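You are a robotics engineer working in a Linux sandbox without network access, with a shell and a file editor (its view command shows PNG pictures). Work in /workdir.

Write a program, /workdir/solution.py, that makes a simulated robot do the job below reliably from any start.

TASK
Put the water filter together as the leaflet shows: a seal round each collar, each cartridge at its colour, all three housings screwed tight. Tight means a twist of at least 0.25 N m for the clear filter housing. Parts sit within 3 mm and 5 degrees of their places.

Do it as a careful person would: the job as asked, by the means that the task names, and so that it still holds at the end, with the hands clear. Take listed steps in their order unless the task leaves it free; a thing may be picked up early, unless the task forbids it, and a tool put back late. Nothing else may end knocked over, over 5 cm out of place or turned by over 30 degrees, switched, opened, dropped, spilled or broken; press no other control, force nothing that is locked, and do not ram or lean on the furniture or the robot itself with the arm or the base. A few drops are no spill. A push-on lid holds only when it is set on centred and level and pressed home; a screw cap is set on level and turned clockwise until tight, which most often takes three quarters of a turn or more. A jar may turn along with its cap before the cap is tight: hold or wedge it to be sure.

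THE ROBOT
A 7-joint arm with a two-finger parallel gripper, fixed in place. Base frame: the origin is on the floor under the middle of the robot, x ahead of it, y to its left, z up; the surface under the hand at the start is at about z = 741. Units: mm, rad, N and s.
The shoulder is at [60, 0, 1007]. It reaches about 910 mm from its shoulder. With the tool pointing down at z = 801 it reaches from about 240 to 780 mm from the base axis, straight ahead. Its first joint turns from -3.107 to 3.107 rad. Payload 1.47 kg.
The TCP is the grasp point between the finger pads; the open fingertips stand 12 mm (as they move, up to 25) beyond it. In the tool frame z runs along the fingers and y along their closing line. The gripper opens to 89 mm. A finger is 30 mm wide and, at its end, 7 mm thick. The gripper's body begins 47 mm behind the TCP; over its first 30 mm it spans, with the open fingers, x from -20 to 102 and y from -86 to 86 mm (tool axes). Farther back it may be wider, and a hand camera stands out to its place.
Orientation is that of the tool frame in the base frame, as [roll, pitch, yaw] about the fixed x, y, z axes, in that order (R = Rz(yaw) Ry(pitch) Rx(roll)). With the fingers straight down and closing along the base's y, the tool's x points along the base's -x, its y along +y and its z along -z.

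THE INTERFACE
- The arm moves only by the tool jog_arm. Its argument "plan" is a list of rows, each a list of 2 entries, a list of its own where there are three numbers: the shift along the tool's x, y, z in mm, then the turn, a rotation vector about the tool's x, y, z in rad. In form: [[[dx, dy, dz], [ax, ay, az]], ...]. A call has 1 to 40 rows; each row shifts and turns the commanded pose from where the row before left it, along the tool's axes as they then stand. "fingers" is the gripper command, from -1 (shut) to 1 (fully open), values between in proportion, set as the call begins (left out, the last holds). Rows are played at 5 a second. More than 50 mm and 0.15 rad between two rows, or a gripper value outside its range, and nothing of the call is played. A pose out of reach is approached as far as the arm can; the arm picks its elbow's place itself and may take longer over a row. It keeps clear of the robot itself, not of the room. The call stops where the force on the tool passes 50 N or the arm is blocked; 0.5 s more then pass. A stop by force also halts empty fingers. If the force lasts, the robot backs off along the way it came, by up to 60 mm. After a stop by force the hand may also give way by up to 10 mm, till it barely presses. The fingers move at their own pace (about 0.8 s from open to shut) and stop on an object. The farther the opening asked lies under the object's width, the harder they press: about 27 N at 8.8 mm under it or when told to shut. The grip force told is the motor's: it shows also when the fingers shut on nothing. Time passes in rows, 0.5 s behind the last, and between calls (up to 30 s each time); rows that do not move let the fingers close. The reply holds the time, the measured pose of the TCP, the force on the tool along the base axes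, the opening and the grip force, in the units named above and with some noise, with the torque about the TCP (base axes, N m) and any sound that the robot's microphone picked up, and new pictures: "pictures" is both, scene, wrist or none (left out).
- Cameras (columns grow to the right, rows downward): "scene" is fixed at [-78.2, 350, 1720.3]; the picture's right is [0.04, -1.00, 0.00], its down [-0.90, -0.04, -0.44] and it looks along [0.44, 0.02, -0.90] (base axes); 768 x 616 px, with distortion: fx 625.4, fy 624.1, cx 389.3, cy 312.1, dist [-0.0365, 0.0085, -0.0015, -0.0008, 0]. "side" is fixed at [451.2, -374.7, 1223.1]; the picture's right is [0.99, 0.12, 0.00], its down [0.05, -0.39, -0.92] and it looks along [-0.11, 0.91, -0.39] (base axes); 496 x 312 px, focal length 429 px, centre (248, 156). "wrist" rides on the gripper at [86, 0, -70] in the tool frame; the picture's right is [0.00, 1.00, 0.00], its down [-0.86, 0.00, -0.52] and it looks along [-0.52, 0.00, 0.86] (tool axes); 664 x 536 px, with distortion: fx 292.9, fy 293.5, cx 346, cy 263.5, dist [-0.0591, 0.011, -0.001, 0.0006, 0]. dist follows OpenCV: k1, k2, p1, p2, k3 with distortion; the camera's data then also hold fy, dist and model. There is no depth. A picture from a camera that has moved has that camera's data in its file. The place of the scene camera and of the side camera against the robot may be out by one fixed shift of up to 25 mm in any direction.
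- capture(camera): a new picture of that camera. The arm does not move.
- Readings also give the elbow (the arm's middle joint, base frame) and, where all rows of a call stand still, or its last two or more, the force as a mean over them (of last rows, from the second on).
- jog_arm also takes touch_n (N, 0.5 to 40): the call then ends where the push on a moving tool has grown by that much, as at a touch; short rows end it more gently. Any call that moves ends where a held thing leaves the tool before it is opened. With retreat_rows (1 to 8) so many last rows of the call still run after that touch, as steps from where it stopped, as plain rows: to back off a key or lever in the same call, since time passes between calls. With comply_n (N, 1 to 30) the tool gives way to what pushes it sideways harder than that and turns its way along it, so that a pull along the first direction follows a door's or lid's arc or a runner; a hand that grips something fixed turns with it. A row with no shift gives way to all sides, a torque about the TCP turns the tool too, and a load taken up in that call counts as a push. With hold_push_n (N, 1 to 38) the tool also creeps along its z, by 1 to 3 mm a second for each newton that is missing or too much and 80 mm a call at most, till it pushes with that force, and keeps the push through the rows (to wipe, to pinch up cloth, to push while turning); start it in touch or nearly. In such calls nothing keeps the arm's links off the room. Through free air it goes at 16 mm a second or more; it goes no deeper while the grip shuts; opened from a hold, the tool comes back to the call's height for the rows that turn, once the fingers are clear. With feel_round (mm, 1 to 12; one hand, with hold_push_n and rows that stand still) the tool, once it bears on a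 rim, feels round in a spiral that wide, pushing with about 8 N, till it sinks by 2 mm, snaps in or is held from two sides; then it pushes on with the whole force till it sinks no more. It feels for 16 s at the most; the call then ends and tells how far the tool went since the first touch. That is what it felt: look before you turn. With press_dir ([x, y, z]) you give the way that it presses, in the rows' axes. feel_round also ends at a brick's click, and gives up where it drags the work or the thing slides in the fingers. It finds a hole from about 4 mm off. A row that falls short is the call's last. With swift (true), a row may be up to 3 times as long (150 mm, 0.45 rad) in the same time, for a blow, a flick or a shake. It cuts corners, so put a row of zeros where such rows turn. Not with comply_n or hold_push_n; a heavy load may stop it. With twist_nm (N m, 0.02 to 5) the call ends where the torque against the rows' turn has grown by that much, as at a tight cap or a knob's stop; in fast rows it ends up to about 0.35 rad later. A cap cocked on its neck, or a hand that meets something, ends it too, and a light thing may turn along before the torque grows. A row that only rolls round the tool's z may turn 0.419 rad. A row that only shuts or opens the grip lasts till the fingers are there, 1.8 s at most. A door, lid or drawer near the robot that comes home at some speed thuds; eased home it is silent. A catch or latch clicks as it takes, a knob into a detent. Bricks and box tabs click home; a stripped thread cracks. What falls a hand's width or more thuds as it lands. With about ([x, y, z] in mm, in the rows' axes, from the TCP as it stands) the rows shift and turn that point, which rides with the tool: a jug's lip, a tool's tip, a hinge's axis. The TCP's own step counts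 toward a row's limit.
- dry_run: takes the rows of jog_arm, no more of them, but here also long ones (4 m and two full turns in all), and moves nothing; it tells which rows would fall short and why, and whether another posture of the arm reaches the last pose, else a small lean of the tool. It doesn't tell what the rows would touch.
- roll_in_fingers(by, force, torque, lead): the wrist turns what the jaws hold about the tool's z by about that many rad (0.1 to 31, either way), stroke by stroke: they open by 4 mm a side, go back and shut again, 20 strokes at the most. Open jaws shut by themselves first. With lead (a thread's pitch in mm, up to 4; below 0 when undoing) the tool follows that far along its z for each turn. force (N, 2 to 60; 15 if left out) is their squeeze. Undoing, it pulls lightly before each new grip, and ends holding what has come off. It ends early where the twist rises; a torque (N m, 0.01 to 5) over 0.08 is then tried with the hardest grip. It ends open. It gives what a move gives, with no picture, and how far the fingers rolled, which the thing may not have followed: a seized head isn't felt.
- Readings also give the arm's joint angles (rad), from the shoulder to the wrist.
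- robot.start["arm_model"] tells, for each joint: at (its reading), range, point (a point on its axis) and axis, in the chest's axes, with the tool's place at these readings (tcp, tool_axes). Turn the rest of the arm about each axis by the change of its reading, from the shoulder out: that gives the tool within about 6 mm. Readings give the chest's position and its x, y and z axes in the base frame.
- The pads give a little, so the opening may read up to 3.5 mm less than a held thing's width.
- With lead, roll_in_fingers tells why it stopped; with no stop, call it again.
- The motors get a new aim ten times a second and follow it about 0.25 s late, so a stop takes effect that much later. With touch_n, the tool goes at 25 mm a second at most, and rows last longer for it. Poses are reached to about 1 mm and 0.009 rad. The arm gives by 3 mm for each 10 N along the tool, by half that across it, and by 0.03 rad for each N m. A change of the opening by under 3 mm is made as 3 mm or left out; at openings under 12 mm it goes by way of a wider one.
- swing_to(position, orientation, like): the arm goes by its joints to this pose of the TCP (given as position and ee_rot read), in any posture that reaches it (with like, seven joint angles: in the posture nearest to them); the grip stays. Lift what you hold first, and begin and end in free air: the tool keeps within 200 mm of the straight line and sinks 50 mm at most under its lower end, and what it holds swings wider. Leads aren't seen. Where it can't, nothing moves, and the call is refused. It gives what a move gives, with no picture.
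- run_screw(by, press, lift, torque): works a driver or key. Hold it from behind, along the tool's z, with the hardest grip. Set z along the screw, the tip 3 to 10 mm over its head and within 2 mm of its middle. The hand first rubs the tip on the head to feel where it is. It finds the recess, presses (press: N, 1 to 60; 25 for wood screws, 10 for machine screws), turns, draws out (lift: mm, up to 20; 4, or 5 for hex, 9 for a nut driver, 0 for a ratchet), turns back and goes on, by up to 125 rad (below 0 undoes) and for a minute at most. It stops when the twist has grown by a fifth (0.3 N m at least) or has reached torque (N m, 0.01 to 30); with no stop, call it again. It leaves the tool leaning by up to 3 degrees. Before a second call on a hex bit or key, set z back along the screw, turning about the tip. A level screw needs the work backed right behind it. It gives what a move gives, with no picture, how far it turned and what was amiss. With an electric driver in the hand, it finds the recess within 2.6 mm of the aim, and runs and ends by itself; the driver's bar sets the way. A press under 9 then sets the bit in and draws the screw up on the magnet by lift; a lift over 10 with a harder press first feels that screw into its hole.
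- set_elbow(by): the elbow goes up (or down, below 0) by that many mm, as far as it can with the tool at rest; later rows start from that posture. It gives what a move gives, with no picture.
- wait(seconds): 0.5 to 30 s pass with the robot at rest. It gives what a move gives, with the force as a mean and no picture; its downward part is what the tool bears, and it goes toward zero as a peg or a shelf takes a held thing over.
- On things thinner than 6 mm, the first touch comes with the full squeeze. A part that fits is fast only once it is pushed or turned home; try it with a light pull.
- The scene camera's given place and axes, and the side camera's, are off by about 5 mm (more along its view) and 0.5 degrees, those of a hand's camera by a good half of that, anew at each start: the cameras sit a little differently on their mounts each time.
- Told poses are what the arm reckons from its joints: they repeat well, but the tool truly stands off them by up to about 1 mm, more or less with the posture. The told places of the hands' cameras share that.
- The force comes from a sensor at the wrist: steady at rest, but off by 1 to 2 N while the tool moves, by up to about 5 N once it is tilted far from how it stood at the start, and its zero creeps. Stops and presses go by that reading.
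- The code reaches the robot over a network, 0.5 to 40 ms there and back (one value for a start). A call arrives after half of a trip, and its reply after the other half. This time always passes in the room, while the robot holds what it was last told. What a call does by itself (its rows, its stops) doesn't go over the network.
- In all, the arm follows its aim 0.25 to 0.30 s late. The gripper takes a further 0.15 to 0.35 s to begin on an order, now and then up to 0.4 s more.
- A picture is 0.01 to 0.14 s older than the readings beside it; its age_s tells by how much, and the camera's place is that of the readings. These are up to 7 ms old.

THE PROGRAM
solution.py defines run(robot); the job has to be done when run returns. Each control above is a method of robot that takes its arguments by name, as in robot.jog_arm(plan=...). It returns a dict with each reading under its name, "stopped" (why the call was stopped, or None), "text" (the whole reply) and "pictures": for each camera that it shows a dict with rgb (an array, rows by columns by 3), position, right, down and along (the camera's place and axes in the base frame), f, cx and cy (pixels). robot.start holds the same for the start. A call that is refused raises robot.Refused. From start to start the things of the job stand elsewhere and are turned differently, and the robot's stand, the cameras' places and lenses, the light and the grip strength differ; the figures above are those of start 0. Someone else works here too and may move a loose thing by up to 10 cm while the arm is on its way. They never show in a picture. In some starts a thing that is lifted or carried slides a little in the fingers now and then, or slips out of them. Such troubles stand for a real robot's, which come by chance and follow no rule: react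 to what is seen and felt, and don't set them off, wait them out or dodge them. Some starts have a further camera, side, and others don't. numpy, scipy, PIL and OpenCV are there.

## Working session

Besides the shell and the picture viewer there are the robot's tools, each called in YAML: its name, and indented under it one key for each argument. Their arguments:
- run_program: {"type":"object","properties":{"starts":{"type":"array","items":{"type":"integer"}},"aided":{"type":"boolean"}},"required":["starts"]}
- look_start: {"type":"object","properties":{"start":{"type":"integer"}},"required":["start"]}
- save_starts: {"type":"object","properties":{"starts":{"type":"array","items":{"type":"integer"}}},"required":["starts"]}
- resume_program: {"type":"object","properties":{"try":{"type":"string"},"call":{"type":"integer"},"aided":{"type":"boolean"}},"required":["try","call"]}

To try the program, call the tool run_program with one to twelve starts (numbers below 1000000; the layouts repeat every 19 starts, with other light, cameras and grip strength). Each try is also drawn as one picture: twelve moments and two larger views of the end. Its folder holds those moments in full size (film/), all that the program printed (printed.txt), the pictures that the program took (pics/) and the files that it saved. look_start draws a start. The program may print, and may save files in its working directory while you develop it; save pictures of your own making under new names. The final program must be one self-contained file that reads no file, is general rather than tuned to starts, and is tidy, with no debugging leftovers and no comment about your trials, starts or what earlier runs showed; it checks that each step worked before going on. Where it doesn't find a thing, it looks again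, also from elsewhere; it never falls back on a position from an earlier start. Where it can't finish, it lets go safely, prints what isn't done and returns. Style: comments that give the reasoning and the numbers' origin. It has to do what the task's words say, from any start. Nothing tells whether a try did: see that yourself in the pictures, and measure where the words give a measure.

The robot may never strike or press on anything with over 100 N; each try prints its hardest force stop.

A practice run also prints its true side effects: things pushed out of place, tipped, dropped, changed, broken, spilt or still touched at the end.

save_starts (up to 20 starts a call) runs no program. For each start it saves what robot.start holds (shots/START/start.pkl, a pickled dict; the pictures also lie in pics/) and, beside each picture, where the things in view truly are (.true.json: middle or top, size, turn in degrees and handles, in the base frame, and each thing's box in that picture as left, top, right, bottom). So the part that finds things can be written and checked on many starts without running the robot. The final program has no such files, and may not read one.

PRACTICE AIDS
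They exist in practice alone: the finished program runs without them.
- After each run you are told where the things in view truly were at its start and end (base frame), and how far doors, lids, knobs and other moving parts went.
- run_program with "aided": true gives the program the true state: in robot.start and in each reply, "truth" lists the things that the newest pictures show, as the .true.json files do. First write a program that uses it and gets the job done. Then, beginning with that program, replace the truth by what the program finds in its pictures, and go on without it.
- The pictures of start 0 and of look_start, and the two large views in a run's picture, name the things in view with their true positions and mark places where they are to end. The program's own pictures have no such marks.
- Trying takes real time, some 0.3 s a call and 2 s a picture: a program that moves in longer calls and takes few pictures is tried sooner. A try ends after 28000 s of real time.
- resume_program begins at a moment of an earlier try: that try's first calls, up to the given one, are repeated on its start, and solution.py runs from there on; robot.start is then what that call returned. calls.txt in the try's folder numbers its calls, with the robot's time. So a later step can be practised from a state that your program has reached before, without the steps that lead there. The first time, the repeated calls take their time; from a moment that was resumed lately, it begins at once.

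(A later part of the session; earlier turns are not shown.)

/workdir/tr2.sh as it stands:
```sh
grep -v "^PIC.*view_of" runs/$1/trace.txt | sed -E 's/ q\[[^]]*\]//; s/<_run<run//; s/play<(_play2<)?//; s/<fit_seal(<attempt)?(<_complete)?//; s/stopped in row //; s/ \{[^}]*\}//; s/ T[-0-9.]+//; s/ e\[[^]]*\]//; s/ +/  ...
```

View /workdir/runs/052_start123/film.png

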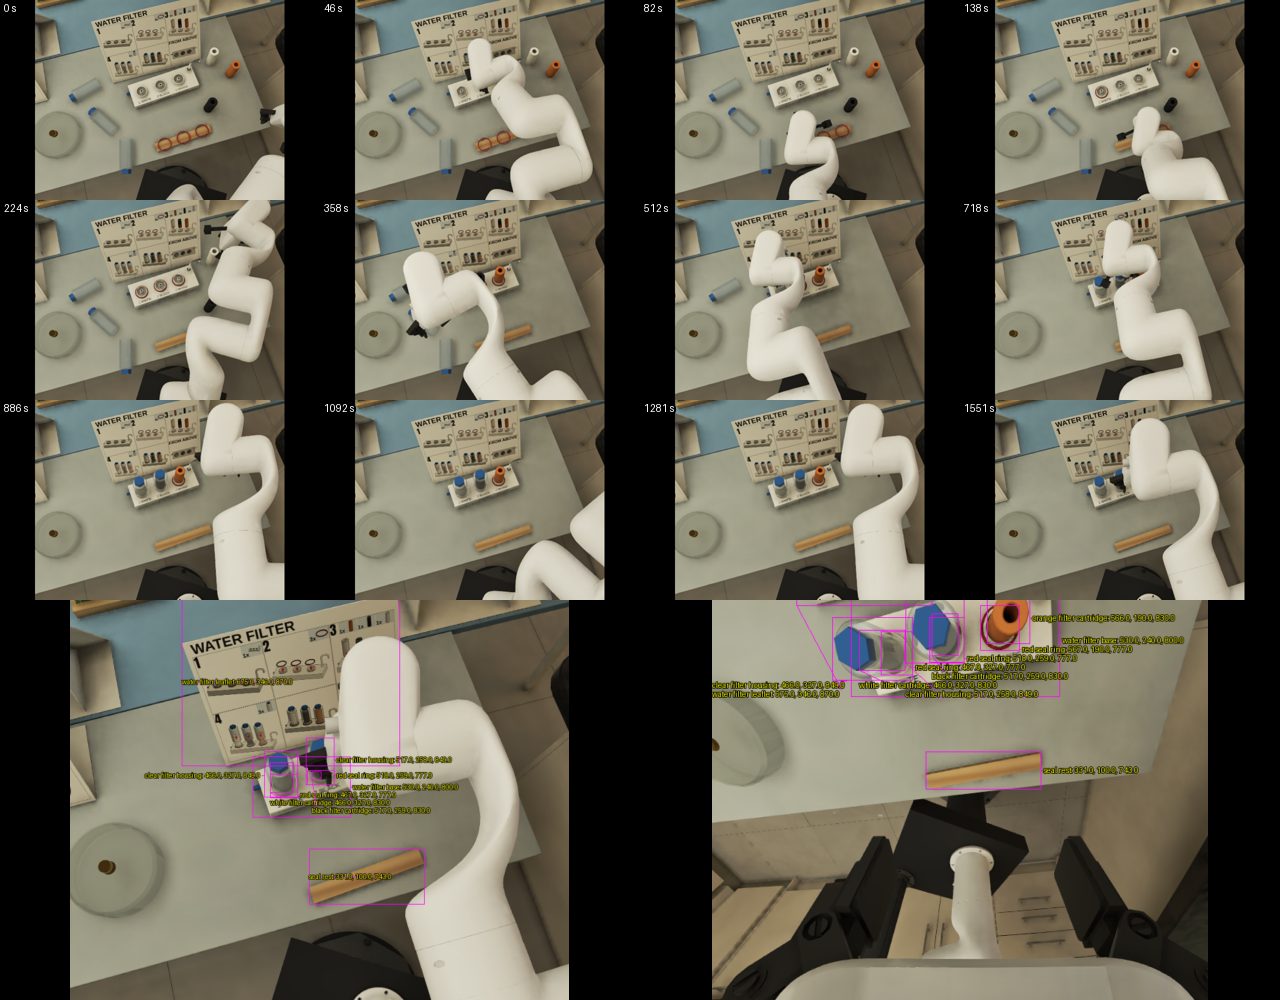

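```bash
cd /workdir && bash tr2.sh 052_start123 6 8 160; cat src/b_arm.py
```

```text
STATE 6
358.3 travel<go_best<view_of<stereo n9 p[ 267.9 318.5 1083.7] F[0.1, 0.3, -0.3] w89.0 
360.0 travel<go_best<view_of<stereo n5 p[ 143. 372. 1083.7] F[0.1, 0.5, -0.1] w89.0 
365.4 travel<go_best<approach<grasp n18 p[175.8 312.1 843. ] F[0.1, 0.7, 0.1] w89.0 
PIC 55 ['approach', 'grasp', 'pick_lying', 'fetch']
366.9 set_opening<approach<grasp<pick_lying<fetch n2 p[175.7 311.8 843.5] F[-0.1, 0.5, -0.4] w73.9 
367.7 move<approach<grasp<pick_lying n1 p[176.8 312.2 843.5] F[0.1, 0.4, -0.3] w73.9 
371.5 feel<grasp<pick_lying<fetch n16 p[202.8 311. 772.5] F[-0.2, 0.7, 0.3] w73.9 
373.6 set_opening<take<lift<grasp<pick_lying n2 p[202.6 310.9 772.6] F[-0.4, 0.6, 0.0] w57.3 
375.0 move<lift<grasp<pick_lying n4 p[202.1 310.7 797.3] F[-0.1, 0.7, -1.4] w57.3 
381.4 travel<go_best<set_down<fetch n24 p[299.1 294.9 830.2] F[-0.1, -0.7, -1.6] w57.3 
383.9 feel<set_down<fetch<set_housing_on n10 p[298.1 295.2 803.1] F[0.1, 0.0, -0.8] w57.3 
386.6 feel<set_down<fetch<set_housing_on n22 p[298.3 295.1 790.3] F[0.0, -0.1, 0.7] w57.3 11: the force on the tool changed by as much as was asked; the command
388.2 set_opening<release<set_down<fetch<set_housing_on n2 p[298.3 295.1 790.3] F[0.0, -0.1, 0.0] w75.2 
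390.2 move<set_down<fetch<set_housing_on n7 p[332.7 248.9 828.9] F[0.0, -0.4, 0.3] w75.2 
391.8 set_opening<view_of<stereo<look_at<find n2 p[332.7 249. 828.9] F[0.1, -0.4, 0.4] w89.0 
397.6 travel<go_best<view_of<stereo n26 p[ 375.7 292.9 1084.3] F[0.1, 0.2, -0.2] w89.0 
399.1 travel<go_best<view_of<stereo n4 p[ 269.5 375.7 1083.2] F[-0.2, 0.3, 0.1] w89.0 
406.4 travel<go_best<approach<grasp n23 p[295.1 300.3 935.6] F[0.0, 0.4, -0.3] w89.0 
PIC 58 ['approach', 'grasp', 'fetch', 'set_housing_on']
408.2 set_opening<approach<grasp<fetch<set_housing_on n2 p[295. 300.2 935.7] F[0.2, 0.3, -0.1] w54.1 
408.9 move<approach<grasp<fetch n1 p[295. 300.2 935.7] F[0.3, 0.3, -0.1] w54.1 
411.5 feel<grasp<fetch<set_housing_on n10 p[294.8 300.3 885.3] F[0.1, 0.3, -0.1] w54.1 
412.9 set_opening<take<lift<grasp<fetch n2 p[294.8 300.2 885.2] F[0.4, 0.0, -0.1] w34.9 
414.3 move<lift<grasp<fetch n4 p[295.1 300.1 910.5] F[0.0, 0.4, -1.0] w34.9 
415.6 travel<go_best<carry_to_collar<set_housing_on n13 p[294.5 299.4 992.5] F[-0.1, 0.3, -0.3] w0.0 4: the held thing left the tool; the commanded pose is now 
!! ('the housing left the fingers',)
STATE 7
>> Collar 1, housing: the housing left the fingers.
417.2 set_opening<release<recover<attempt<_complete n2 p[294.5 299.4 992.1] F[-0.2, 0.1, -0.1] w16.0 
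419.0 set_opening<view_of<stereo<inspect<_inspect n2 p[294.5 299.4 992.1] F[0.0, 0.0, -0.4] w89.0 
424.2 travel<go_best<view_of<stereo n22 p[ 416.7 334.3 1093.1] F[0.1, 0.3, -0.1] w89.0 
425.7 travel<go_best<view_of<stereo n4 p[ 463.5 277. 1093.8] F[-0.2, 0.5, 0.2] w89.0 
inspect 0 housing None
# ---------------------------------------------------------------------------------------------
# The arm
# ---------------------------------------------------------------------------------------------
FULL_OPENING = 89.0
STILL = [[0, 0, 0], [0, 0, 0]]


def finger_reach(opening):
    """How far the fingertips stand beyond the TCP; they swing forward as they close."""
    return np.interp(opening, [24, 38, 50, 58, 66, 75, 89], [25.5, 24, 22.6, 21.3, 19.8, 17.4, 12])


def hand_points(opening):
    """Points on fingers, gripper body and camera, in the tool frame."""
    points = []
    # A finger is 30 mm wide; it is 7 mm thick at its end and swells towards the knuckle.
    for (back, thick), x, side in product([(0, 7), (12, 9), (24, 13), (36, 20), (48, 32), (60, 41), (72, 41)],
                                          [-15, 0, 15], [-1, 1]):
        points += [[x, side * (opening / 2 + y), finger_reach(opening) - back] for y in (0, thick)]
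    points += product([-20, 0, 20], [-40, -20, 0, 20, 40], [-47])
    points += product([-38, 0, 38], [-55, -28, 0, 28, 55], [-77, -110])
    camera = [(102, -58), (84, -69), (66, -80), (116, -80), (80, -104), (58, -110)]
    points += [[x, y, z] for (x, z), y in product(camera, [-22, 0, 22])]
    return np.array(points, dtype=float)


class Kinematics:
    """The arm's model from robot.start, worked for many postures at once."""

    LEVER = 300.0           # mm that weigh as much as one radian

    def __init__(self, start):
        model = start['arm_model']
        chest, axes = np.array(start['chest position']), np.array(start['chest axes'])
        self.at = np.array(model['at'])
        self.low, self.high = np.array(model['range']).T
        self.points = np.array(model['point']) @ axes + chest
        self.axes = unit(np.array(model['axis']) @ axes)
        self.tcp = np.array(model['tcp']) @ axes + chest
        self.tool = (np.array(model['tool_axes']) @ axes).T
        self.shoulder = self.points[0]

    def forward(self, q):
        """TCP, tool axes, and a point and the axis of each joint."""
        steps = rotation((self.axes * (q - self.at)[..., None]).reshape(-1, 3)).reshape(-1, 7, 3, 3)
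        R, shift = np.tile(np.eye(3), (len(q), 1, 1)), np.zeros((len(q), 3))
        points, axes = np.empty((2, len(q), 7, 3))
        for j in range(7):
            points[:, j], axes[:, j] = R @ self.points[j] + shift, R @ self.axes[j]
            R = R @ steps[:, j]
            shift = points[:, j] - R @ self.points[j]
        return R @ self.tcp + shift, R @ self.tool, points, axes

    def step(self, q, p, R, elbow_up=False):
        """One damped least-squares step towards the poses, and the error before it in mm."""
        tcp, tool, points, axes = self.forward(q)
        error = np.hstack([(p - tcp) / self.LEVER, rotvec(R @ tool.transpose(0, 2, 1))])
        effect = np.concatenate([np.cross(axes, tcp[:, None] - points) / self.LEVER, axes], axis=2)
        if elbow_up:
            effect[:, 2] = 0
        normal = effect.transpose(0, 2, 1) @ effect + 3e-4 * np.eye(6)
        change = (effect @ np.linalg.solve(normal, error[..., None]))[..., 0]
        return q + change / np.maximum(1, abs(change).max(axis=1) / 0.5)[:, None], norm(error) * self.LEVER

    def solve(self, p, R):
        """Postures with the elbow up for these poses, and how awkward each is (inf: no good)."""
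        q = np.tile([0.0, 0.3, 0.0, 1.7, 0.0, 1.1, 0.0], (len(p), 1))
        q[:, 0] = bearing(p - 150 * R[:, :, 2] - self.shoulder)
        tool = self.forward(q)[1]
        tool = shortest_turn(tool[:, :, 2], R[:, :, 2]) @ tool
        q[:, 6] = np.arctan2(dot(R[:, :, 0], tool[:, :, 1]), dot(R[:, :, 0], tool[:, :, 0]))
        for _ in range(16):
            q, error = self.step(q, p, R, elbow_up=True)
        q[:, 6] = wrap(q[:, 6])
        slack = self.slack(q)
        return q, np.where((error < 1) & (slack.min(axis=1) > 0), np.exp(-slack / 0.25).sum(axis=1), np.inf)

    def slack(self, q):
        """Room (rad) to the joints' ends, to the mast that stands behind the arm, and to the three
        postures in which the arm locks up: elbow straight, wrist straight, and wrist over the shoulder."""
        ends = np.minimum(q - self.low, self.high - q).min(axis=1)
        wrist = norm(level(self.forward(q)[2][:, 5] - self.shoulder))
        return np.column_stack([ends - 0.2, 1.8 - abs(q[:, 0]),
                                q[:, 3] - 0.55, q[:, 5] - 0.35, (wrist - 190) / self.LEVER])

    def follow(self, q, poses):
        """The postures along a path as jog_arm takes it, by the least joint motion; None if it can't."""
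        low, high = np.minimum(self.low + 0.06, q - 0.03), np.maximum(self.high - 0.06, q + 0.03)
        q, postures = q[None], []
        for p, R in poses:
            before = q
            for _ in range(3):
                q, error = self.step(q, p, R)
            if error[0] > 1 or abs(q - before).max() > 0.4 or np.any((q < low) | (q > high)):
                return None
            postures.append(q[0])
        return np.array(postures)


def part_way(start, end, share):
    return start[0] + (end[0] - start[0]) * share, rotation(rotvec(end[1] @ start[1].T), share) @ start[1]


def line(start, end, step=40.0, turn=0.12):
    """Poses at even steps from one pose (left out) to another."""
    count = np.ceil(max(1, norm(end[0] - start[0]) / step, norm(rotvec(end[1] @ start[1].T)) / turn))
    return [part_way(start, end, share) for share in np.arange(1, count + 1) / count]


def way_in(p, R, back):
    """The stations by which the tool comes to these poses along its fingers, from so far back."""
    return [(p - short * R[:, :, 2], R) for short in np.linspace(back, 0, 4)]


class Arm:
    """Moves the tool by poses in the base frame and keeps it, and what it holds, off known things."""

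    def __init__(self, robot, table):
        self.robot = robot
        self.table = table
        self.kinematics = Kinematics(robot.start)
        self.held = None        # the Part in the fingers, in the tool frame
        self.least_width = 0.0  # the opening under which that part must be gone
        self.lost = None        # a part that left the fingers, where it did so
        self.read(robot.start)
        self.aim = self.pose    # the commanded pose, from which the rows of jog_arm count

    def read(self, reply):
        self.reply = reply
        self.p = np.array(reply['position'], dtype=float)
        self.R = Rotation.from_euler('xyz', reply['ee_rot']).as_matrix()
        self.q = np.array(reply['joint angles'])
        self.opening = reply['grip_width']

    @property
    def pose(self):
        return self.p, self.R

    def outward(self, point):
        return unit(level(point - self.kinematics.shoulder))

    def jog(self, rows, **options):
        self.read(self.robot.jog_arm(plan=rows, **options))
        return self.reply['stopped']

    def check_hold(self):
        if self.held and self.opening < self.least_width:
            self.lost, self.held, self.aim = self.held.moved(*self.pose), None, self.pose
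            raise Trouble(f'the {self.lost.name} left the fingers')

    def play(self, poses, **options):
        """Go through the poses. Returns whether something stopped the arm."""
        for first in range(0, len(poses), 40):
            rows = []
            for p, R in poses[first:first + 40]:
                back = self.aim[1].T
                rows.append([(back @ (p - self.aim[0])).tolist(), rotvec(back @ R).tolist()])
                self.aim = (p, R)
            stopped = self.jog(rows, **options)
            # Poses are reached to about 1 mm and 0.01 rad; far more means that a row fell short.
            short = norm(self.p - self.aim[0]) > 7 or norm(rotvec(self.R.T @ self.aim[1])) > 0.05
            if stopped or short:
                self.aim = self.pose
            self.check_hold()
            if stopped:
                return True
            if short:
                raise Trouble('the arm fell short of its aim')
        return False

    def move(self, p, R=None, step=20.0):
        """A straight move through free air."""
        if self.play(line(self.aim, (p, self.aim[1] if R is None else R), step)):
            raise Trouble(f'the arm was stopped: {self.reply["stopped"]}')

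    def feel(self, p, R=None, force=4.0, step=4.0):
        """A slow straight move that ends at a touch. Returns whether it touched."""
        return self.play(line(self.aim, (p, self.aim[1] if R is None else R), step), touch_n=force)

    def back_off(self, way):
        """Draw the fingers back along themselves, but not so far that the elbow goes straight."""
        poses = line(self.aim, (self.aim[0] - way * self.aim[1][:, 2], self.aim[1]), step=5)
        while poses and ((postures := self.kinematics.follow(self.q, poses)) is None or postures[-1, 3] < 0.45):
            poses.pop()
        self.play(poses, touch_n=10)

    def trim(self, point, target):
        """Bring a point of the tool frame onto a target, as nearly as the servos allow."""
        for _ in range(3):
            error = target - (self.p + self.R @ point)
            if norm(level(error)) < 0.5 and abs(error[2]) < 2:
                break
            self.move(self.aim[0] + error * (1.0 if norm(error) > 2 else 0.7))

    def set_opening(self, opening):
        self.jog([STILL] * 2, fingers=float(np.clip(2 * opening / FULL_OPENING - 1, -1, 1)))

    def take(self, part, width, tolerance):
        """Shut the fingers on a part and check by the opening that it is between them."""
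        self.set_opening(0)
        if abs(self.opening - width) > tolerance:
            raise Trouble(f'the fingers shut to {self.opening} mm on the {part.name}, not to {width} mm')
        self.held, self.least_width = part.seen_from(*self.pose), width - tolerance

    def release(self, opening):
        self.held = None
        self.set_opening(opening)

    # Planning ---------------------------------------------------------------------------------
    def gaps(self, p, R, q, opening, things, held=None):
        """Least distance from hand, wrist and held part to each thing: poses by things."""
        local = hand_points(opening)
        if held:
            local = np.vstack([local, held.surface()])
        joints = self.kinematics.forward(q)[2]
        # Flange, wrist and forearm are taken as balls of 60 mm radius.
        balls = np.stack([joints[:, 6], joints[:, 6] - 90 * R[:, :, 2], joints[:, 5],
                          0.7 * joints[:, 5] + 0.3 * joints[:, 3]], axis=1)
        points = p[:, None] + local @ R.transpose(0, 2, 1)
        return np.column_stack([np.minimum(thing.distance(points).min(axis=1),
                                           thing.distance(balls).min(axis=1) - 60) for thing in things])

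    def rank(self, stations, cost, opening, things):
        """Order the ways of doing something, best first, leaving out those that can't be done.

        Each station is a pair of arrays, positions and tool axes, with one entry for each way.
        """
        cost = np.array(cost, dtype=float)
        for p, R in stations:
            ways = np.flatnonzero(np.isfinite(cost))
            if len(ways):
                q, awkward = self.kinematics.solve(p[ways], R[ways])
                gaps = self.gaps(p[ways], R[ways], q, opening, things)
                crowded = np.where(gaps.min(axis=1) > 0.5, 4 * np.exp(-np.maximum(gaps, 0) / 10).sum(axis=1), np.inf)
                # The less the wrist has to turn, the shorter the time for which a load is in the air.
                detour = 0.5 * abs(q[:, 6] - self.q[6]) if self.held else 0
                cost[ways] += (awkward + detour) / len(stations) + crowded
        return [way for way in np.argsort(cost) if np.isfinite(cost[way])]

    def climb(self, pose, height, radius):
        """Poses from this one up to a height: straight up at first, then drawn in to a radius from the shoulder."""
        p, R = pose
        inward = -self.outward(p) * max(0, norm(level(p - self.kinematics.shoulder)) - radius)
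        count = int(1 + (height - p[2] + 2 * norm(inward)) / 25)
        return [(p + (height - p[2]) * share * UP + inward * share ** 3, R) for share in np.linspace(0, 1, count + 1)]

    def routes(self, goal, rises):
        """Paths to a pose that go so far over the higher of their ends (-inf: the direct one)."""
        kinematics, tried = self.kinematics, set()
        # A load is carried gently, and a nearly straight elbow has to turn far for a small step.
        step = 10 if self.q[3] < 0.55 else 22 if self.held else 40
        for rise, radius in product(rises, [np.inf, 620, 520, 420]):
            up, down = (self.climb(end, max(end[0][2], max(self.aim[0][2], goal[0][2]) + rise), radius)
                        for end in (self.aim, goal))
            if (*up[-1][0], *down[-1][0]) in tried:
                continue
            tried.add((*up[-1][0], *down[-1][0]))
            postures = kinematics.follow(self.q, up)
            last, awkward = kinematics.solve(down[-1][0][None], down[-1][1][None])
            if postures is None or np.isinf(awkward[0]):
                continue
            # The tool turns as it does when the joints go evenly from one posture to the other.
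            # That way round, the last joint never has to pass its end stop.
            first, shift = postures[-1], down[-1][0] - up[-1][0]
            count = int(max(2, norm(shift) / step, abs(last - first).max() / 0.1))
            shares = np.arange(1, count)[:, None] / count
            tools = kinematics.forward(first + shares * (last - first))[1]
            path = [self.aim]
            for pose in [*up, *zip(up[-1][0] + shares * shift, tools), *down[::-1]]:
                if not (np.allclose(pose[0], path[-1][0]) and np.allclose(pose[1], path[-1][1])):
                    path += line(path[-1], pose, 48, 0.14)
            yield path

    def travel(self, goal, things, then, rises, margin, overhang):
        """Go to a pose by a clear path from which the poses in `then` can be reached as well.

        A load goes at most `overhang` beyond the table. Returns False, without having moved, if there is no such path.
        """
        onward = [goal]
        for pose in then:
            onward += line(onward[-1], pose)
        for path in self.routes(goal, rises):
            p, R = (np.array(column) for column in zip(*path))
            if self.held:
                beyond = self.table.overhang(p + R @ self.held.centre)
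                if beyond.max() > max(0, beyond[0], beyond[-1]) + overhang:
                    continue
            postures = self.kinematics.follow(self.q, path + onward)
            if postures is None:
                continue
            gaps = self.gaps(p, R, postures[:len(path)], self.opening, things, self.held)
            # Near its ends, the path may come about as close to a thing as those ends are.
            near = [0.7 * gaps[end] - 1 + 0.15 * norm(level(p - p[end]))[:, None] for end in (0, -1)]
            if np.all(gaps > np.minimum(margin, np.minimum(*near) + np.minimum(gaps[0], 0))):
                if self.play(path[1:]):
                    raise Trouble(f'the arm was stopped: {self.reply["stopped"]}')
                # Rows are relative, so small errors add up; in free air the reading puts that right.
                self.aim = part_way(self.aim, self.pose, 0.5)
                return True
        return False

    def go_best(self, stations, cost, opening, things, passed=()):
        """Travel to the first station of the best way, and return that way's number (None: no way).

        The things in `passed` are kept clear of on the journey only: the hand is to work on them.
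        """
        ways = self.rank(stations, cost, opening, things)
        rises = [-np.inf, 0, 50, 100, 150, 220, 300, -70, -140]
        demands = [(rises, margin, np.inf) for margin in (25, 8)]
        if self.held:   # it may slip, so it is kept low and over the table where that can be done
            demands = [(rises[:2], 25, 15), (rises[:2], 15, 15), (rises, 25, 15), (rises, 8, 15), *demands]
        # The best few ways are much alike, so a spread of the others is tried as well.
        for demand, way in product(demands, ways[:6] + ways[6::1 + len(ways) // 12]):
            poses = [(p[way], R[way]) for p, R in stations]
            if self.travel(poses[0], [*things, *passed], poses[1:], *demand):
                return way
        return None

    def raise_elbow(self):
        """Jogging lets the elbow wander sideways; swing it back up. The tool must be in free air."""
        q, awkward = self.kinematics.solve(self.aim[0][None], self.aim[1][None])
        if abs(self.q[2]) < 0.65 or np.isinf(awkward[0]):
            return
        try:
            self.read(self.robot.swing_to(position=self.aim[0].tolist(), like=q[0].tolist(),
                                          orientation=Rotation.from_matrix(self.aim[1]).as_euler('xyz').tolist()))
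        except self.robot.Refused:
            return
        self.aim = self.pose
```

```bash
cd /workdir && cat src/a_head.py; sed -n 1,420p src/e_job.py
```

```text
"""Put the water filter together: three seals, then three cartridges, then three housings.

The hand camera finds everything. The three spigots of the filter base serve as its
calibration target, which also gives the height of the table. Each part is looked for afresh
before it is taken, and each collar is looked at again after a part has gone onto it.

Units are mm, rad, N and N m. Positions are in the robot's base frame unless said otherwise.
"""
from collections import Counter
from contextlib import suppress
from dataclasses import dataclass, replace
from itertools import product

import cv2
import numpy as np
from scipy.optimize import least_squares
from scipy.spatial import ConvexHull
from scipy.spatial.transform import Rotation

# ---------------------------------------------------------------------------------------------
# The kit, as measured. Heights count from the table.
# ---------------------------------------------------------------------------------------------
TABLE_GUESS = 741.0         # from the robot's description; only starts the search for the base
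DECK = 38.0                 # top of the filter base, on which seals and cartridges sit
DECK_ENDS = (-134.3, 164.3)  # inlet end and tap end, from the middle collar
DECK_HALF_WIDTH = 52.2
COLLAR_PITCH = 85.0
COLLAR_RADIUS = 23.5
COLLAR_TOP = 53.0
SPIGOT_TOP = 60.0
TAP_TOP, SPOUT_MOUTH = 126.0, 70.0
COLOURS = ('white', 'black', 'orange')  # from inlet to tap, as leaflet and labels have it

SEAL_RADIUS = 27.0          # to the middle of its cord
SEAL_CORD = 4.0
REST_TOP = 12.0             # the wooden bar on which the seals come
STANDING_HEIGHTS = (0.0, REST_TOP, DECK, COLLAR_TOP)    # on which a part that slipped may come to stand

CARTRIDGE_LENGTH, CARTRIDGE_RADIUS = 110.0, 19.4
BORE_RADIUS = 8.1           # the hole through a cartridge

HOUSING_LENGTH, HOUSING_RADIUS = 139.0, 29.0
CAP_HEIGHT = 16.0           # the blue hexagon on top of a housing
CAP_FLATS = 34.8
CAP_RADIUS = CAP_FLATS / np.sqrt(3)
THREAD_START = 50.0         # height of a housing's mouth when it is set on the collar
THREAD_END = DECK + SEAL_CORD  # and when it has been screwed down onto its seal

LEAFLET_WIDTH, LEAFLET_DEPTH, LEAFLET_TOP = 420.0, 193.0, 265.0
LEAFLET_LEAN = np.radians(30)

UP = np.array([0.0, 0.0, 1.0])


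class Trouble(Exception):
    """A step did not go as planned; the caller looks again and tries anew."""


# ---------------------------------------------------------------------------------------------
# Geometry. All helpers take single values as well as arrays of them.
# ---------------------------------------------------------------------------------------------
def norm(v):
    return np.linalg.norm(v, axis=-1)


def unit(v):
    return v / np.maximum(norm(v), 1e-9)[..., None]


def dot(a, b):
    return np.sum(a * b, axis=-1)


def level(v):
    return v * np.array([1.0, 1.0, 0.0])


def heading(angle):
    return np.stack([np.cos(angle), np.sin(angle), np.zeros_like(angle, dtype=float)], axis=-1)


def bearing(v):
    return np.arctan2(v[..., 1], v[..., 0])


def wrap(angle, period=2 * np.pi):
    return (angle + period / 2) % period - period / 2


def turns(count):
    """So many angles, evenly spread round the circle."""
    return np.arange(count) * 2 * np.pi / count


def rotation(axis, angle=1.0):
    return Rotation.from_rotvec(axis * np.asarray(angle)[..., None]).as_matrix()


def rotvec(R):
    return Rotation.from_matrix(R).as_rotvec()


def shortest_turn(a, b):
    """The least rotation that takes direction a to direction b."""
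    axis = np.cross(a, b)
    return rotation(unit(axis), np.arctan2(norm(axis), dot(a, b)))


def pointing_down(angle):
    """Tool axes with the fingers straight down and the camera's side (x) at this bearing."""
    x = heading(angle)
    return np.stack([x, np.cross(-UP, x), np.broadcast_to(-UP, x.shape)], axis=-1)


def across_axis(axis):
    """Two directions square to an axis and to each other; the first of them is level."""
    first = np.cross(UP, axis)
    first = unit(np.where(norm(first)[..., None] < 1e-6, [1.0, 0.0, 0.0], first))
    return first, np.cross(axis, first)


def combinations(*choices):
    """Every combination of the choices, as one array for each of them."""
    return np.array(list(product(*choices)), dtype=float).T


def outside_by(*excess):
    """Signed distance to a convex body, from how far a point lies beyond each of its faces."""
    excess = np.stack(excess, axis=-1)
    return norm(np.maximum(excess, 0)) + np.minimum(excess.max(axis=-1), 0)


# ---------------------------------------------------------------------------------------------
# The things on the table. Each tells its distance from given points, for the planner.
# ---------------------------------------------------------------------------------------------
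def name_of(kind):
    return f'{kind} cartridge' if kind in COLOURS else kind


@dataclass(eq=False)
class Part:
    kind: str               # 'seal', 'housing', the colour of a cartridge, or the base's 'deck'
    centre: np.ndarray
    axis: np.ndarray        # towards the end that is to be on top
    corner: float = 0.0     # how it is turned about that axis; for a housing, where a corner points
    score: float = 1.0      # how well the pictures bore it out

    @property
    def name(self):
        return name_of(self.kind)

    @property
    def radius(self):
        return {'seal': SEAL_RADIUS + SEAL_CORD / 2, 'housing': HOUSING_RADIUS}.get(self.kind, CARTRIDGE_RADIUS)

    @property
    def length(self):
        return {'seal': SEAL_CORD, 'housing': HOUSING_LENGTH}.get(self.kind, CARTRIDGE_LENGTH)

    @property
    def top(self):
        return self.centre + self.axis * self.length / 2

    @property
    def foot(self):
        return self.centre - self.axis * self.length / 2

    @property
    def lying(self):
        return abs(self.axis[2]) < 0.5

    @property
    def tilt(self):
        return np.arccos(min(1.0, abs(self.axis[2])))

    def moved(self, p, R):
        """The part, given in a frame at p with axes R, in the frame above."""
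        corner = R @ ([np.cos(self.corner), np.sin(self.corner)] @ np.array(across_axis(self.axis)))
        return replace(self, centre=p + R @ self.centre, axis=R @ self.axis,
                       corner=bearing(across_axis(R @ self.axis) @ corner))

    def seen_from(self, p, R):
        return self.moved(-R.T @ p, R.T)

    def surface(self):
        a, b = across_axis(self.axis)
        angle, height = combinations(turns(10), np.linspace(-0.5, 0.5, 5) * self.length)[..., None]
        return self.centre + height * self.axis + self.radius * (np.cos(angle) * a + np.sin(angle) * b)

    def distance(self, points):
        offset = points - self.centre
        along = offset @ self.axis
        return outside_by(abs(along) - self.length / 2,
                          norm(offset - along[..., None] * self.axis) - self.radius)


@dataclass(eq=False)
class Base:
    centre: np.ndarray      # on the table, under the middle collar
    angle: float            # bearing from the inlet to the tap

    @property
    def axes(self):
        return rotation(UP, self.angle)

    def collar(self, index, height=0.0):
        return self.centre + heading(self.angle) * (index - 1) * COLLAR_PITCH + UP * height

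    def nearest_collar(self, point):
        """Its index, and the level way from its axis to the point."""
        index = int(np.clip(round((point - self.centre) @ heading(self.angle) / COLLAR_PITCH) + 1, 0, 2))
        return index, level(point - self.collar(index))

    def seated(self, index, kind):
        """A part as it is to sit on a collar."""
        part = Part(kind, self.collar(index, THREAD_END if kind == 'housing' else DECK), UP)
        return replace(part, centre=part.top)

    def distance(self, points):
        x, y, z = np.moveaxis((points - self.centre) @ self.axes, -1, 0)
        deck = outside_by(DECK_ENDS[0] - x, x - DECK_ENDS[1], abs(y) - DECK_HALF_WIDTH, z - DECK)
        # The tap rises 146 mm along and 28 mm across, and arcs out to 198 mm.
        post = outside_by(abs(x - 146) - 11, abs(y - 28) - 12, z - TAP_TOP)
        spout = outside_by(abs(x - 170) - 35, abs(y - 28) - 12, z - TAP_TOP, SPOUT_MOUTH - z)
        off_axis = np.hypot(np.minimum(abs(x), abs(abs(x) - COLLAR_PITCH)), y)
        collars = outside_by(off_axis - COLLAR_RADIUS, z - COLLAR_TOP)
        spigots = outside_by(off_axis - BORE_RADIUS, z - SPIGOT_TOP)
        return np.min([deck, post, spout, collars, spigots], axis=0)


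@dataclass(eq=False)
class Leaflet:
    foot: np.ndarray        # middle of its front edge on the table
    angle: float            # bearing in which it leans back

    def distance(self, points):
        x, y, z = np.moveaxis((points - self.foot) @ rotation(UP, self.angle), -1, 0)
        return outside_by(z * np.sin(LEAFLET_LEAN) - x * np.cos(LEAFLET_LEAN), x - LEAFLET_DEPTH,
                          abs(y) - LEAFLET_WIDTH / 2, z - LEAFLET_TOP) - 4    # it is found to about 4 mm


@dataclass(eq=False)
class Table:
    z: float
    known: list             # points known to be on it, as things were seen resting there

    def overhang(self, points):
        """How far points may be beyond its edge. It is convex, so what lies between known points is on it."""
        sides = ConvexHull(np.array(self.known)[:, :2]).equations
        return (points[:, :2] @ sides[:, :2].T + sides[:, 2]).max(axis=1)

    def distance(self, points):
        return points[..., 2] - self.z


# ---------------------------------------------------------------------------------------------
# The job
# ---------------------------------------------------------------------------------------------
TIGHT = 0.42    # N m at the wrist: the 0.25 asked for, and a margin for the sensor and for friction
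# The TCP over a housing's mouth when the fingers have its hexagon, their tips just off its shoulder.
CAP_GRIP = HOUSING_LENGTH - CAP_HEIGHT + finger_reach(CAP_FLATS) + 1
CAP_OPENING = 54.0  # clears the hexagon's corners (39.5 mm) by 7 mm a side


class Job:
    def __init__(self, robot):
        self.robot = robot
        self.table = Table(TABLE_GUESS, [])
        self.arm = Arm(robot, self.table)
        self.mount = np.zeros(6)
        self.white = np.ones(3)
        self.base = self.leaflet = self.clutter = None
        self.doubted = None     # the base's pose, if this step has already stopped once to check it
        self.views = []         # the last two pictures of the table
        self.loose = []         # parts seen lying about
        self.fitted = {}        # (collar, kind): the part seen there
        self.tight = set()      # collars whose housing was felt to be tight
        self.tried = []         # where the parts were that the hand has gone for
        self.bad_grasps = []    # poses that did not work, so that the next try is another

    def things(self, *without):
        known = [self.table, self.base, self.leaflet, self.clutter, *self.loose, *self.fitted.values()]
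        return [thing for thing in known if thing is not None and thing not in without]

    # Looking ----------------------------------------------------------------------------------
    def picture(self):
        picture = self.robot.capture(camera='wrist')['pictures']['wrist']
        return View(picture, self.mount, self.white, self.base, holding=self.arm.held is not None)

    def view_of(self, target, distance, aside=0.0, spin=0.0, floor=200.0):
        """Picture a point from about straight above, or from `aside` rad to the left of that.

        With no spin, the picture's top is away from the robot. The TCP stays `floor` over the table.
        """
        arm = self.arm
        if arm.opening < FULL_OPENING - 3:
            arm.set_opening(FULL_OPENING)
        out = arm.outward(target)
        lean, turn, farther = combinations(np.radians(np.arange(-50, 41, 10)), np.radians([0, -25, 25, -50, 50]),
                                           [0, 50, 100, 160])
        # The middle of the picture's free part lies 15 degrees off the tool's z, seen from the
        # camera's place in the tool frame.
        sight = np.array([-np.sin(np.radians(15)), 0, np.cos(np.radians(15))])
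        R = (rotation(np.cross(out, UP), lean) @ rotation(out, -aside)
             @ pointing_down(bearing(out) + spin + turn) @ shortest_turn(sight, UP))
        p = target - R @ np.array([85.0, 0.0, -70.0]) - (distance + farther)[:, None] * (R @ sight)
        cost = 2 * lean ** 2 + 2 * abs(turn) + farther / 100
        cost[p[:, 2] < self.table.z + floor] = np.inf
        if arm.go_best([(p, R)], cost, FULL_OPENING, self.things()) is None:
            raise Trouble('the camera cannot be brought to where it should look')
        return self.picture()

    def stereo(self, target, distance=400.0, floor=200.0):
        """Two pictures of a place, 25 degrees apart, the nearer one first."""
        side = np.sign(np.cross(self.arm.outward(target), self.arm.p - target)[2]) or 1
        return [self.view_of(target, distance, aside, floor=floor) for aside in (0.22 * side, -0.22 * side)]

    def rise(self):
        """Take the hand up to where nothing on the table reaches, and put the elbow up."""
        arm = self.arm
        out = arm.outward(arm.p)
        radius, turn = combinations([400, 460, 520], turns(12))
        p = level(arm.kinematics.shoulder) + radius[:, None] * out + UP * (self.table.z + LEAFLET_TOP + 110)
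        R = pointing_down(bearing(out) + turn)
        arm.go_best([(p, R)], 0.3 * abs(wrap(turn)) + radius / 200, arm.opening, self.things())
        arm.raise_elbow()

    def find_base(self):
        """Find the filter base and the leaflet, and calibrate the camera."""
        self.rise()
        self.base, self.mount = None, np.zeros(6)
        # The scene camera is set up to watch the work, so the search begins where it points.
        scene = self.robot.start['pictures']['scene']
        p, along = np.array(scene['position']), np.array(scene['along'])
        first = p + along * (TABLE_GUESS - p[2]) / along[2]
        shoulder = level(self.arm.kinematics.shoulder) + UP * TABLE_GUESS
        for turn, radius in product([0, 0.5, -0.5, 1.0, -1.0, 1.5, -1.5], [600, 450]):
            target = shoulder + radius * heading(bearing(first - shoulder) + turn)
            try:
                views = self.stereo(target, 460, floor=LEAFLET_TOP + 70)
                base, _ = calibrate(views, spot_base(views, target), self.mount, 9)
                break
            except Trouble as trouble:
                print(f'Looking elsewhere: {trouble}.')
        else:
            raise Trouble('the filter base was not found')
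        self.base, self.table.z, self.white = base, base.centre[2], white_of(views, base)
        for turn in (0, 1.2, -1.2):
            behind = base.centre + 130 * heading(bearing(self.arm.outward(base.centre)) + turn) + 60 * UP
            views += self.stereo(behind, 420, floor=LEAFLET_TOP + 70)
< truncated lines 351-422 >
...entre for part in found if part.score > 0.6]
        self.clutter.update(views, [*self.loose, *self.fitted.values()])
        return found

    def places_to_look(self):
        """Places that between them show the table round the base, the nearer ones first."""
        along, across, _ = self.base.axes.T
        if across @ self.arm.outward(self.base.centre) < 0:
            along, across = -along, -across
        return [self.base.centre + a * along + b * across for a, b in
                [(-270, 80), (-230, -130), (230, -150), (270, 40), (0, -180), (0, 80), (-460, -30), (450, -70)]]

    def survey(self):
        """Look round until all nine parts have been seen, so that the hand can keep off them."""
        for place in self.places_to_look():
            with suppress(Trouble):
                self.look_at(place)
            if len(self.loose) >= 9:
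                return

    def find(self, kind, near):
        """A loose part of this kind, just seen.

        One that lies on the base is taken first, then one that slipped, then the nearest to a point.
        """
        def remoteness(part):
            on_base = self.base.distance(level(part.centre) + UP * self.table.z) < 10
            tries = sum(norm(part.centre - centre) < 10 for centre in self.tried)
            return norm(level(part.centre - near)) + 300 * part.lying + 60 * tries - 2000 * on_base - 900 * (part is lost)

        lost, self.arm.lost = self.arm.lost, None
        known = sorted([lost] * (lost is not None) + self.loose, key=remoteness)
        for place in [part.centre for part in known if part.kind == kind] + self.places_to_look():
            with suppress(Trouble):
                for last in (False, False, True):
                    found = [part for part in self.look_at(place, kind) if part.kind == kind]
                    if not found:
                        break
                    part = min(found, key=remoteness)
                    on_edge = kind == 'seal' and part.lying     # from straight above it would be a mere line
                    if last or on_edge or norm(level(part.centre - place)) < 110:
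                        self.tried.append(part.centre)
                        return part
                    place = part.centre     # it is near the pictures' edge: look straight at it
        raise Trouble(f'no loose {name_of(kind)} is to be seen')

    def inspect(self, collar, kind):
        """Look whether a part is on its collar. Returns it as seen, seated or not, or None."""
        views = self.stereo(self.base.seated(collar, kind).top, 260, floor=170)
        if self.follow_base(views):
            views = self.stereo(self.base.seated(collar, kind).top, 260, floor=170)
        seated = self.base.seated(collar, kind)
        part = spot_on_collar(views, seated)
        # A seal caught on the rim leans by 16 degrees or more, and a cartridge on the rim stands
        # 15 mm high. A housing counts as set on from the collar's top downwards.
        rise = COLLAR_TOP - THREAD_END + 5 if kind == 'housing' else 6
        self.fitted.pop((collar, kind), None)
        if (part and part.tilt < np.radians(8) and part.centre[2] - seated.centre[2] < rise
                and norm(level(part.centre - seated.centre)) < (7 if kind == 'housing' else 3.5)):
            self.fitted[collar, kind] = part
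            self.loose = [other for other in self.loose if not self.is_fitted(other)]
        return part

    # Taking hold ------------------------------------------------------------------------------
    def approach(self, part, p, R, cost, opening, back, lift):
        """Choose one of the grasps (p, R), stop `back` mm short of it, and look at the part once more.

        Returns the part and the grasp as that look corrects them, or None if no grasp can be had.
        """
        arm = self.arm
        for bad_p, bad_R in self.bad_grasps:
            cost = cost + 8 * np.exp(-norm(p - bad_p) / 25 - norm(np.cross(R[:, :, 1], bad_R[:, 1])))
        way = arm.go_best(way_in(p, R, back) + [(p + lift * UP, R)], cost, opening, self.things(part), passed=[part])
        if way is None:
            return None
        view = self.picture()
        seen = fit_resting([view], part, windows=(8, 6, 4, 3))
        if seen.score < 0.45 or norm(seen.centre - part.centre) > 7:
            raise Trouble(f'the {part.name} is not where it was seen')
        # All three pictures tell its place best, the close one alone how a hexagon is turned.
        seen = replace(fit_resting([*self.views, view], seen, windows=(3, 3, 2)), corner=seen.corner)
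        turn = shortest_turn(part.axis, seen.axis) if part.lying else np.eye(3)
        if part.kind == 'housing' and not part.lying:
            turn = rotation(UP, wrap(seen.corner - part.corner, np.pi / 3))
        grasp = seen.centre + turn @ (p[way] - part.centre), turn @ R[way]
        self.bad_grasps.append(grasp)
        arm.set_opening(opening)
        arm.move(grasp[0] - back * grasp[1][:, 2], grasp[1])
        return seen, *grasp

    def lift(self, part, seen, width, tolerance=5.5, rise=25.0):
        self.arm.take(seen, width, tolerance)
        self.bad_grasps.clear()
        self.loose.remove(part)
        self.clutter.clear(seen)
        self.arm.move(self.arm.aim[0] + rise * UP, step=8)

    def grasp(self, part, p, R, cost, opening, width, back, lift):
        """Take a cartridge or housing by one of the grasps and lift it. Returns False if none can be had."""
        chosen = self.approach(part, p, R, cost, opening, back, lift)
        if chosen is None:
            return False
        seen, p, _ = chosen
        if self.arm.feel(p, step=5) and norm(self.arm.p - p) > 6:
            raise Trouble(f'the hand met something on its way to the {part.name}')
        self.arm.trim(np.zeros(3), level(p) + UP * self.arm.p[2])
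        self.lift(part, seen, width)
        return True

    def pick_seal(self, seal):
        """Pinch the seal's cord, one finger inside the ring and one outside: so it stays round."""
        arm, opening = self.arm, 18.0
        # The tool leans with a seal that stands against something, as far as there is room for that.
        shares = [0] if seal.tilt < np.radians(28) else []
        if seal.tilt > np.radians(15):
            shares += [1, 0.85, 0.7, 0.6, 0.5, 0.42, 0.34, 0.26]
        angle, side, share = combinations(turns(48), [-1, 1], shares)
        R = rotation(rotvec(shortest_turn(UP, seal.axis)), share) @ pointing_down(angle)
        x, y, z = np.moveaxis(R, 2, 0)
        spoke = side[:, None] * unit(y - seal.axis * (y @ seal.axis)[:, None])
        # The flat inner finger meets the ring with its edges, 20 mm from the centre, and the outer
        # one at 29 mm. So the TCP belongs at 24.5 mm, and the opening will read about 8.5 mm.
        cord = seal.centre + 24.5 * spoke
        # Where a seal lies aslant, the tips must get under its cord along all their width.
        slope = abs(x @ seal.axis)
        over_deck = np.any([self.base.distance(level(cord + way * spoke) + UP * self.table.z) < 1
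                            for way in (-16, 16)], axis=0)
        floor = self.table.z + DECK * (over_deck & (seal.centre[2] > self.table.z + DECK - 3))
        room = cord[:, 2] - 16 * (abs(x[:, 2]) + abs(y[:, 2])) - (floor + 1)
        depth = np.minimum(15 * slope + 3, room / -z[:, 2])
        cost = 12 * slope - 5 * dot(spoke, z) + 6 * ((1 - share) * seal.tilt) ** 2 + 3 * np.maximum(0, -depth)
        cost[(share > 0) & (depth < 2)] = np.inf
        chosen = self.approach(seal, cord + (depth - finger_reach(opening))[:, None] * z, R, cost, opening, 65, 58)
        if chosen is None:
            tipped = seal.tilt > np.radians(50) and self.tip_over(seal)
            raise Trouble('the seal had to be laid flat first' if tipped else 'the seal is out of reach')
        seen, p, R = chosen
        z = R[:, 2]
        over = p - (np.max((p - seen.surface()) @ z) + finger_reach(opening) + 5) * z
        if arm.feel(over, step=5):
            raise Trouble('the hand met something on its way to the seal')
        arm.trim(np.zeros(3), over)
        # The cord is only 4 mm thick, so feel for what it lies on and pinch just above that.
        if arm.feel(arm.aim[0] + p - over + 4 * z, force=2, step=1):
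            arm.move(arm.aim[0] - 0.6 * z)
        if seen.tilt < np.radians(6):       # that is within what the pictures tell
            seen = replace(seen, axis=UP)
        # It may lie right beside the base, so it goes straight up until it is over the spigots.
        self.lift(seal, seen, 8.5, tolerance=2.8, rise=max(25, self.table.z + SPIGOT_TOP - seen.centre[2]))
        arm.least_width = 2.0   # it may well twist in the pinch and still be held

    def pick_standing(self, part, lift):
        """Take a standing part round the top of its body, with the tool leaning if it is far off."""
        angle, lean = combinations(turns(24), np.radians([0, -12, 12, -24, 24, -36, 36, 45]))
        R = pointing_down(bearing(self.arm.outward(part.centre)) + angle) @ rotation(np.array([0.0, 1.0, 0.0]), lean)
        # Held at its very end, a part swings in the fingers; 24 mm down, the pads' whole length bears.
        p = np.tile(part.top - 24 * part.axis, (len(R), 1))
        return self.grasp(part, p, R, 2 * abs(lean), 2 * part.radius + 22, 2 * part.radius, 75, lift)

    @staticmethod
    def cap_grasps(housing):
        """The six ways to take a standing housing by its hexagon.

        As the opening shows, the grip is narrowest, and so steadiest, across the corners that are seen.
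        """
        return np.tile(housing.foot + UP * CAP_GRIP, (6, 1)), pointing_down(housing.corner + np.pi / 2 + turns(6))

    @staticmethod
    def lying_grasps(part, to_stand):
        """Ways to take a lying part round its body, what speaks against each, and the opening for them.

        If it is to be stood up, the tool leans towards its top, so as still to point downwards then.
        Otherwise it may lean either way, which adds some 50 mm of reach for every 10 degrees.
        """
        leans, shifts = (([25, 18, 32, 40], [22, 10, -2, -18]) if to_stand else
                         ([0, -15, 15, -30, 30, -42, 42], [5, 25, -20, -42]))
        lean, shift, roll, flip = combinations(np.radians(leans), shifts, np.radians([0, -8, 8, -16, 16]), [0, np.pi])
        R = (rotation(part.axis, roll) @ rotation(np.cross(UP, part.axis), lean)
             @ pointing_down(bearing(part.axis) + flip))
        # The fingertips reach half the radius past the axis: enough to hold, and clear of the table.
        width = 2 * part.radius
        p = part.centre + shift[:, None] * part.axis - (finger_reach(width) - part.radius / 2) * R[:, :, 2]
        cost = 2 * abs(lean - lean[0]) + 3 * abs(roll) + abs(shift - shift[0]) / 20
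        if to_stand:
            over_foot = ((p[:, None] + hand_points(width) @ R.transpose(0, 2, 1) - part.foot) @ part.axis).min(axis=1)
            cost += np.where(over_foot > 12, flip, np.inf)  # flipped, the camera will hang under the hand
        return p, R, cost, width + 16

    def pick_lying(self, part, to_stand):
        return self.grasp(part, *self.lying_grasps(part, to_stand), 2 * part.radius, 75, 40)

    def way_out(self, part, forward):
        """How far a lying part has to go in a direction until it can be taken (inf: that way is shut)."""
        things = self.things(part)
        for shift in range(30, 330, 30):
            pushed = replace(part, centre=part.centre + shift * forward)
            front = pushed.centre[None] + part.length / 2 * forward
            if self.table.overhang(pushed.centre[None]) > 0 or any(thing.distance(front) < 2 for thing in things):
                break
            p, R, cost, opening = self.lying_grasps(pushed, to_stand=False)
            if self.arm.rank(way_in(p, R, 75), cost, opening, things):
                return shift
        return np.inf

    def push_clear(self, part):
        """Push a lying part lengthwise out of a gap too narrow for the open fingers. Returns whether it went."""
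        axis = unit(level(part.axis))
        for shift, sign in sorted((self.way_out(part, sign * axis), sign) for sign in (-1, 1)):
            # The shut fingers, 15 mm to their edge, come down 12 mm behind the part and just past its axis.
            tip = part.centre - sign * (part.length / 2 + 27) * axis - 3 * UP
            if np.isfinite(shift) and self.push(part, tip, bearing(axis), sign * (shift + 15) * axis):
                return True
        return False

    def tip_over(self, seal):
        """Push the top of a leaning seal away from its prop, so that it falls flat. Returns whether it could."""
        away = unit(level(seal.axis))
        top = seal.centre + SEAL_RADIUS * across_axis(seal.axis)[1]
        # The shut fingers, 7 mm to their backs, come down 4 mm behind its cord.
        return self.push(seal, top - 13 * away - 7 * UP, bearing(away) + np.pi / 2,
                         (2 * SEAL_RADIUS * np.cos(seal.tilt) + 20) * away)

    def push(self, part, tip, angle, stroke):
        """Push a part with the shut fingers' tip from a point, their width at a bearing. Returns whether it could."""
        arm, wide = self.arm, heading(angle)
        roll, lean, turn = combinations(np.radians([0, -8, 8, -16, 16]), np.radians([0, -15, 15, -30, 30]), turns(2))
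        R = rotation(wide, roll) @ rotation(np.cross(UP, wide), lean) @ pointing_down(angle + turn)
        p = tip - finger_reach(0) * R[:, :, 2]
        stations = way_in(p, R, 60) + [(p + share * stroke, R) for share in np.linspace(0.1, 1, 10)]
        arm.set_opening(0)
        way = arm.go_best(stations, abs(roll) + abs(lean), 0, self.things(part), passed=[part])
        if way is None:
            return False
        if arm.feel(p[way]):
            raise Trouble(f'the hand met something behind the {part.name}')
        arm.feel(p[way] + stroke, force=5)
        arm.move(arm.aim[0] - 12 * unit(stroke))
        arm.back_off(60)
        part.centre = part.centre + stroke
        return True

    # Setting down -----------------------------------------------------------------------------
    def crowding(self, spots, radius):
        """What speaks against putting something of this radius on these spots of the table (inf: no room)."""
        others = [thing.distance(spots + 25 * UP) for thing in self.things(self.table, self.clutter)]
        room = np.min([self.clutter.room_at(spots), *others], axis=0) - radius
        return np.where(room > 6, 4 * np.exp(-room / 20), np.inf)

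    def set_down(self, upright):
        """Stand the held part on a free spot of the table, or lay it there. Returns False if there is none."""
        arm, held = self.arm, self.arm.held
        spots = self.clutter.grid[::8, ::8].reshape(-1, 3)
        outside = self.table.overhang(spots)
        spots, cost = spots[outside < 15], np.exp(outside[outside < 15] / 10)
```

```bash
cd /workdir && sed -n 85,160p src/e_job.py
```

```text
                views = self.stereo(target, 460, floor=LEAFLET_TOP + 70)
                base, _ = calibrate(views, spot_base(views, target), self.mount, 9)
                break
            except Trouble as trouble:
                print(f'Looking elsewhere: {trouble}.')
        else:
            raise Trouble('the filter base was not found')
        self.base, self.table.z, self.white = base, base.centre[2], white_of(views, base)
        for turn in (0, 1.2, -1.2):
            behind = base.centre + 130 * heading(bearing(self.arm.outward(base.centre)) + turn) + 60 * UP
            views += self.stereo(behind, 420, floor=LEAFLET_TOP + 70)
            self.leaflet = spot_leaflet(views, self.table.z)
            if self.leaflet:
                break
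        # Turning the camera about the vertical tells an error of its mount from one of the base's place.
        for spin, distance, aside in [(1.5, 300, 0.0), (0.7, 200, 0.3), (-0.7, 200, -0.3), (-1.5, 300, 0.0), (-2.5, 220, 0.0)]:
            views.append(self.view_of(base.collar(1, SPIGOT_TOP), distance, aside, spin, floor=165))
        self.base, self.mount = calibrate(views, base, self.mount, 14)
        # Pictures from above tell the height only to about 3 mm; a touch on the deck tells it to 1 mm.
        self.straddle(1, self.base.angle + np.pi / 2, 66)
        table_z = self.arm.p[2] - finger_reach(self.arm.opening) - DECK
        self.arm.move(self.arm.aim[0] + 50 * UP, step=10)
        if abs(table_z - self.base.centre[2]) > 7:
            raise Trouble('the deck is not felt where it is seen')
        self.base, self.mount = calibrate(views, self.base, self.mount, 3, table_z)
        self.table.z, self.clutter = self.base.centre[2], Clutter(self.base.centre)
        self.table.known = [self.base.centre + self.base.axes @ [x, y, 0]
                            for x, y in product(DECK_ENDS, [-DECK_HALF_WIDTH, DECK_HALF_WIDTH])]
        if self.leaflet:
            self.table.known += [self.leaflet.foot + LEAFLET_WIDTH / 2 * heading(self.leaflet.angle + side)
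                                 for side in (-np.pi / 2, np.pi / 2)]

    def straddle(self, collar, angle, opening, shift=0.0, without=None):
        """Set the fingertips down on the deck to either side of a collar, shifted so far along their line.

        That line has about the bearing given, as the tap may be in the way. Returns its direction.
        """
        arm = self.arm
        turn, flip = combinations([0, 0.25, -0.25, 0.5, -0.5, 0.8, -0.8], turns(2))
        across, R = heading(angle + turn), pointing_down(angle + turn + flip + np.pi / 2)
        p = self.base.collar(collar, DECK + finger_reach(opening)) + shift * across
        way = arm.go_best(way_in(p + 6 * UP, R, 44), 10 * abs(turn), opening, self.things(without))
        if way is None:
            raise Trouble('the collar is out of reach')
        arm.set_opening(opening)
        arm.trim(np.zeros(3), p[way] + 28 * UP)
        if not (arm.feel(arm.aim[0] - 22 * UP, step=2) or arm.feel(arm.aim[0] - 14 * UP, force=2, step=1)):
            raise Trouble('the fingers did not meet the deck')
        return across[way]

    def follow_base(self, views):
        """Take note if the filter base has been moved, with all that is on it. Returns whether it has."""
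        moved = spot_moved_base(views, self.base, self.fitted)
        if moved is None:
            return False
        fitted = {place: part.seen_from(self.base.centre, self.base.axes).moved(moved.centre, moved.axes)
                  for place, part in self.fitted.items()}
        # Other things have straight edges too, so a spigot or a fitted part must bear the new place out.
        if not all(base_in_place(view, moved, fitted) for view in views):
            return False
        print('The filter base has been moved.')
        self.base, self.fitted = moved, fitted
        for view in views:
            view.base = moved
        return True

    def is_fitted(self, part):
        collar, offset = self.base.nearest_collar(part.centre)
        return (collar, part.kind) in self.fitted and norm(offset) < 5 and part.tilt < np.radians(12)

    def look_at(self, place, wanted=None):
        """Bring the loose parts and the map up to date round a place. Returns the parts seen."""
        middle = level(place) + UP * self.table.z
        views = self.views = self.stereo(middle + 40 * UP)
        found = [part for part in spot_parts(views, middle, wanted) if not self.is_fitted(part)]
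```

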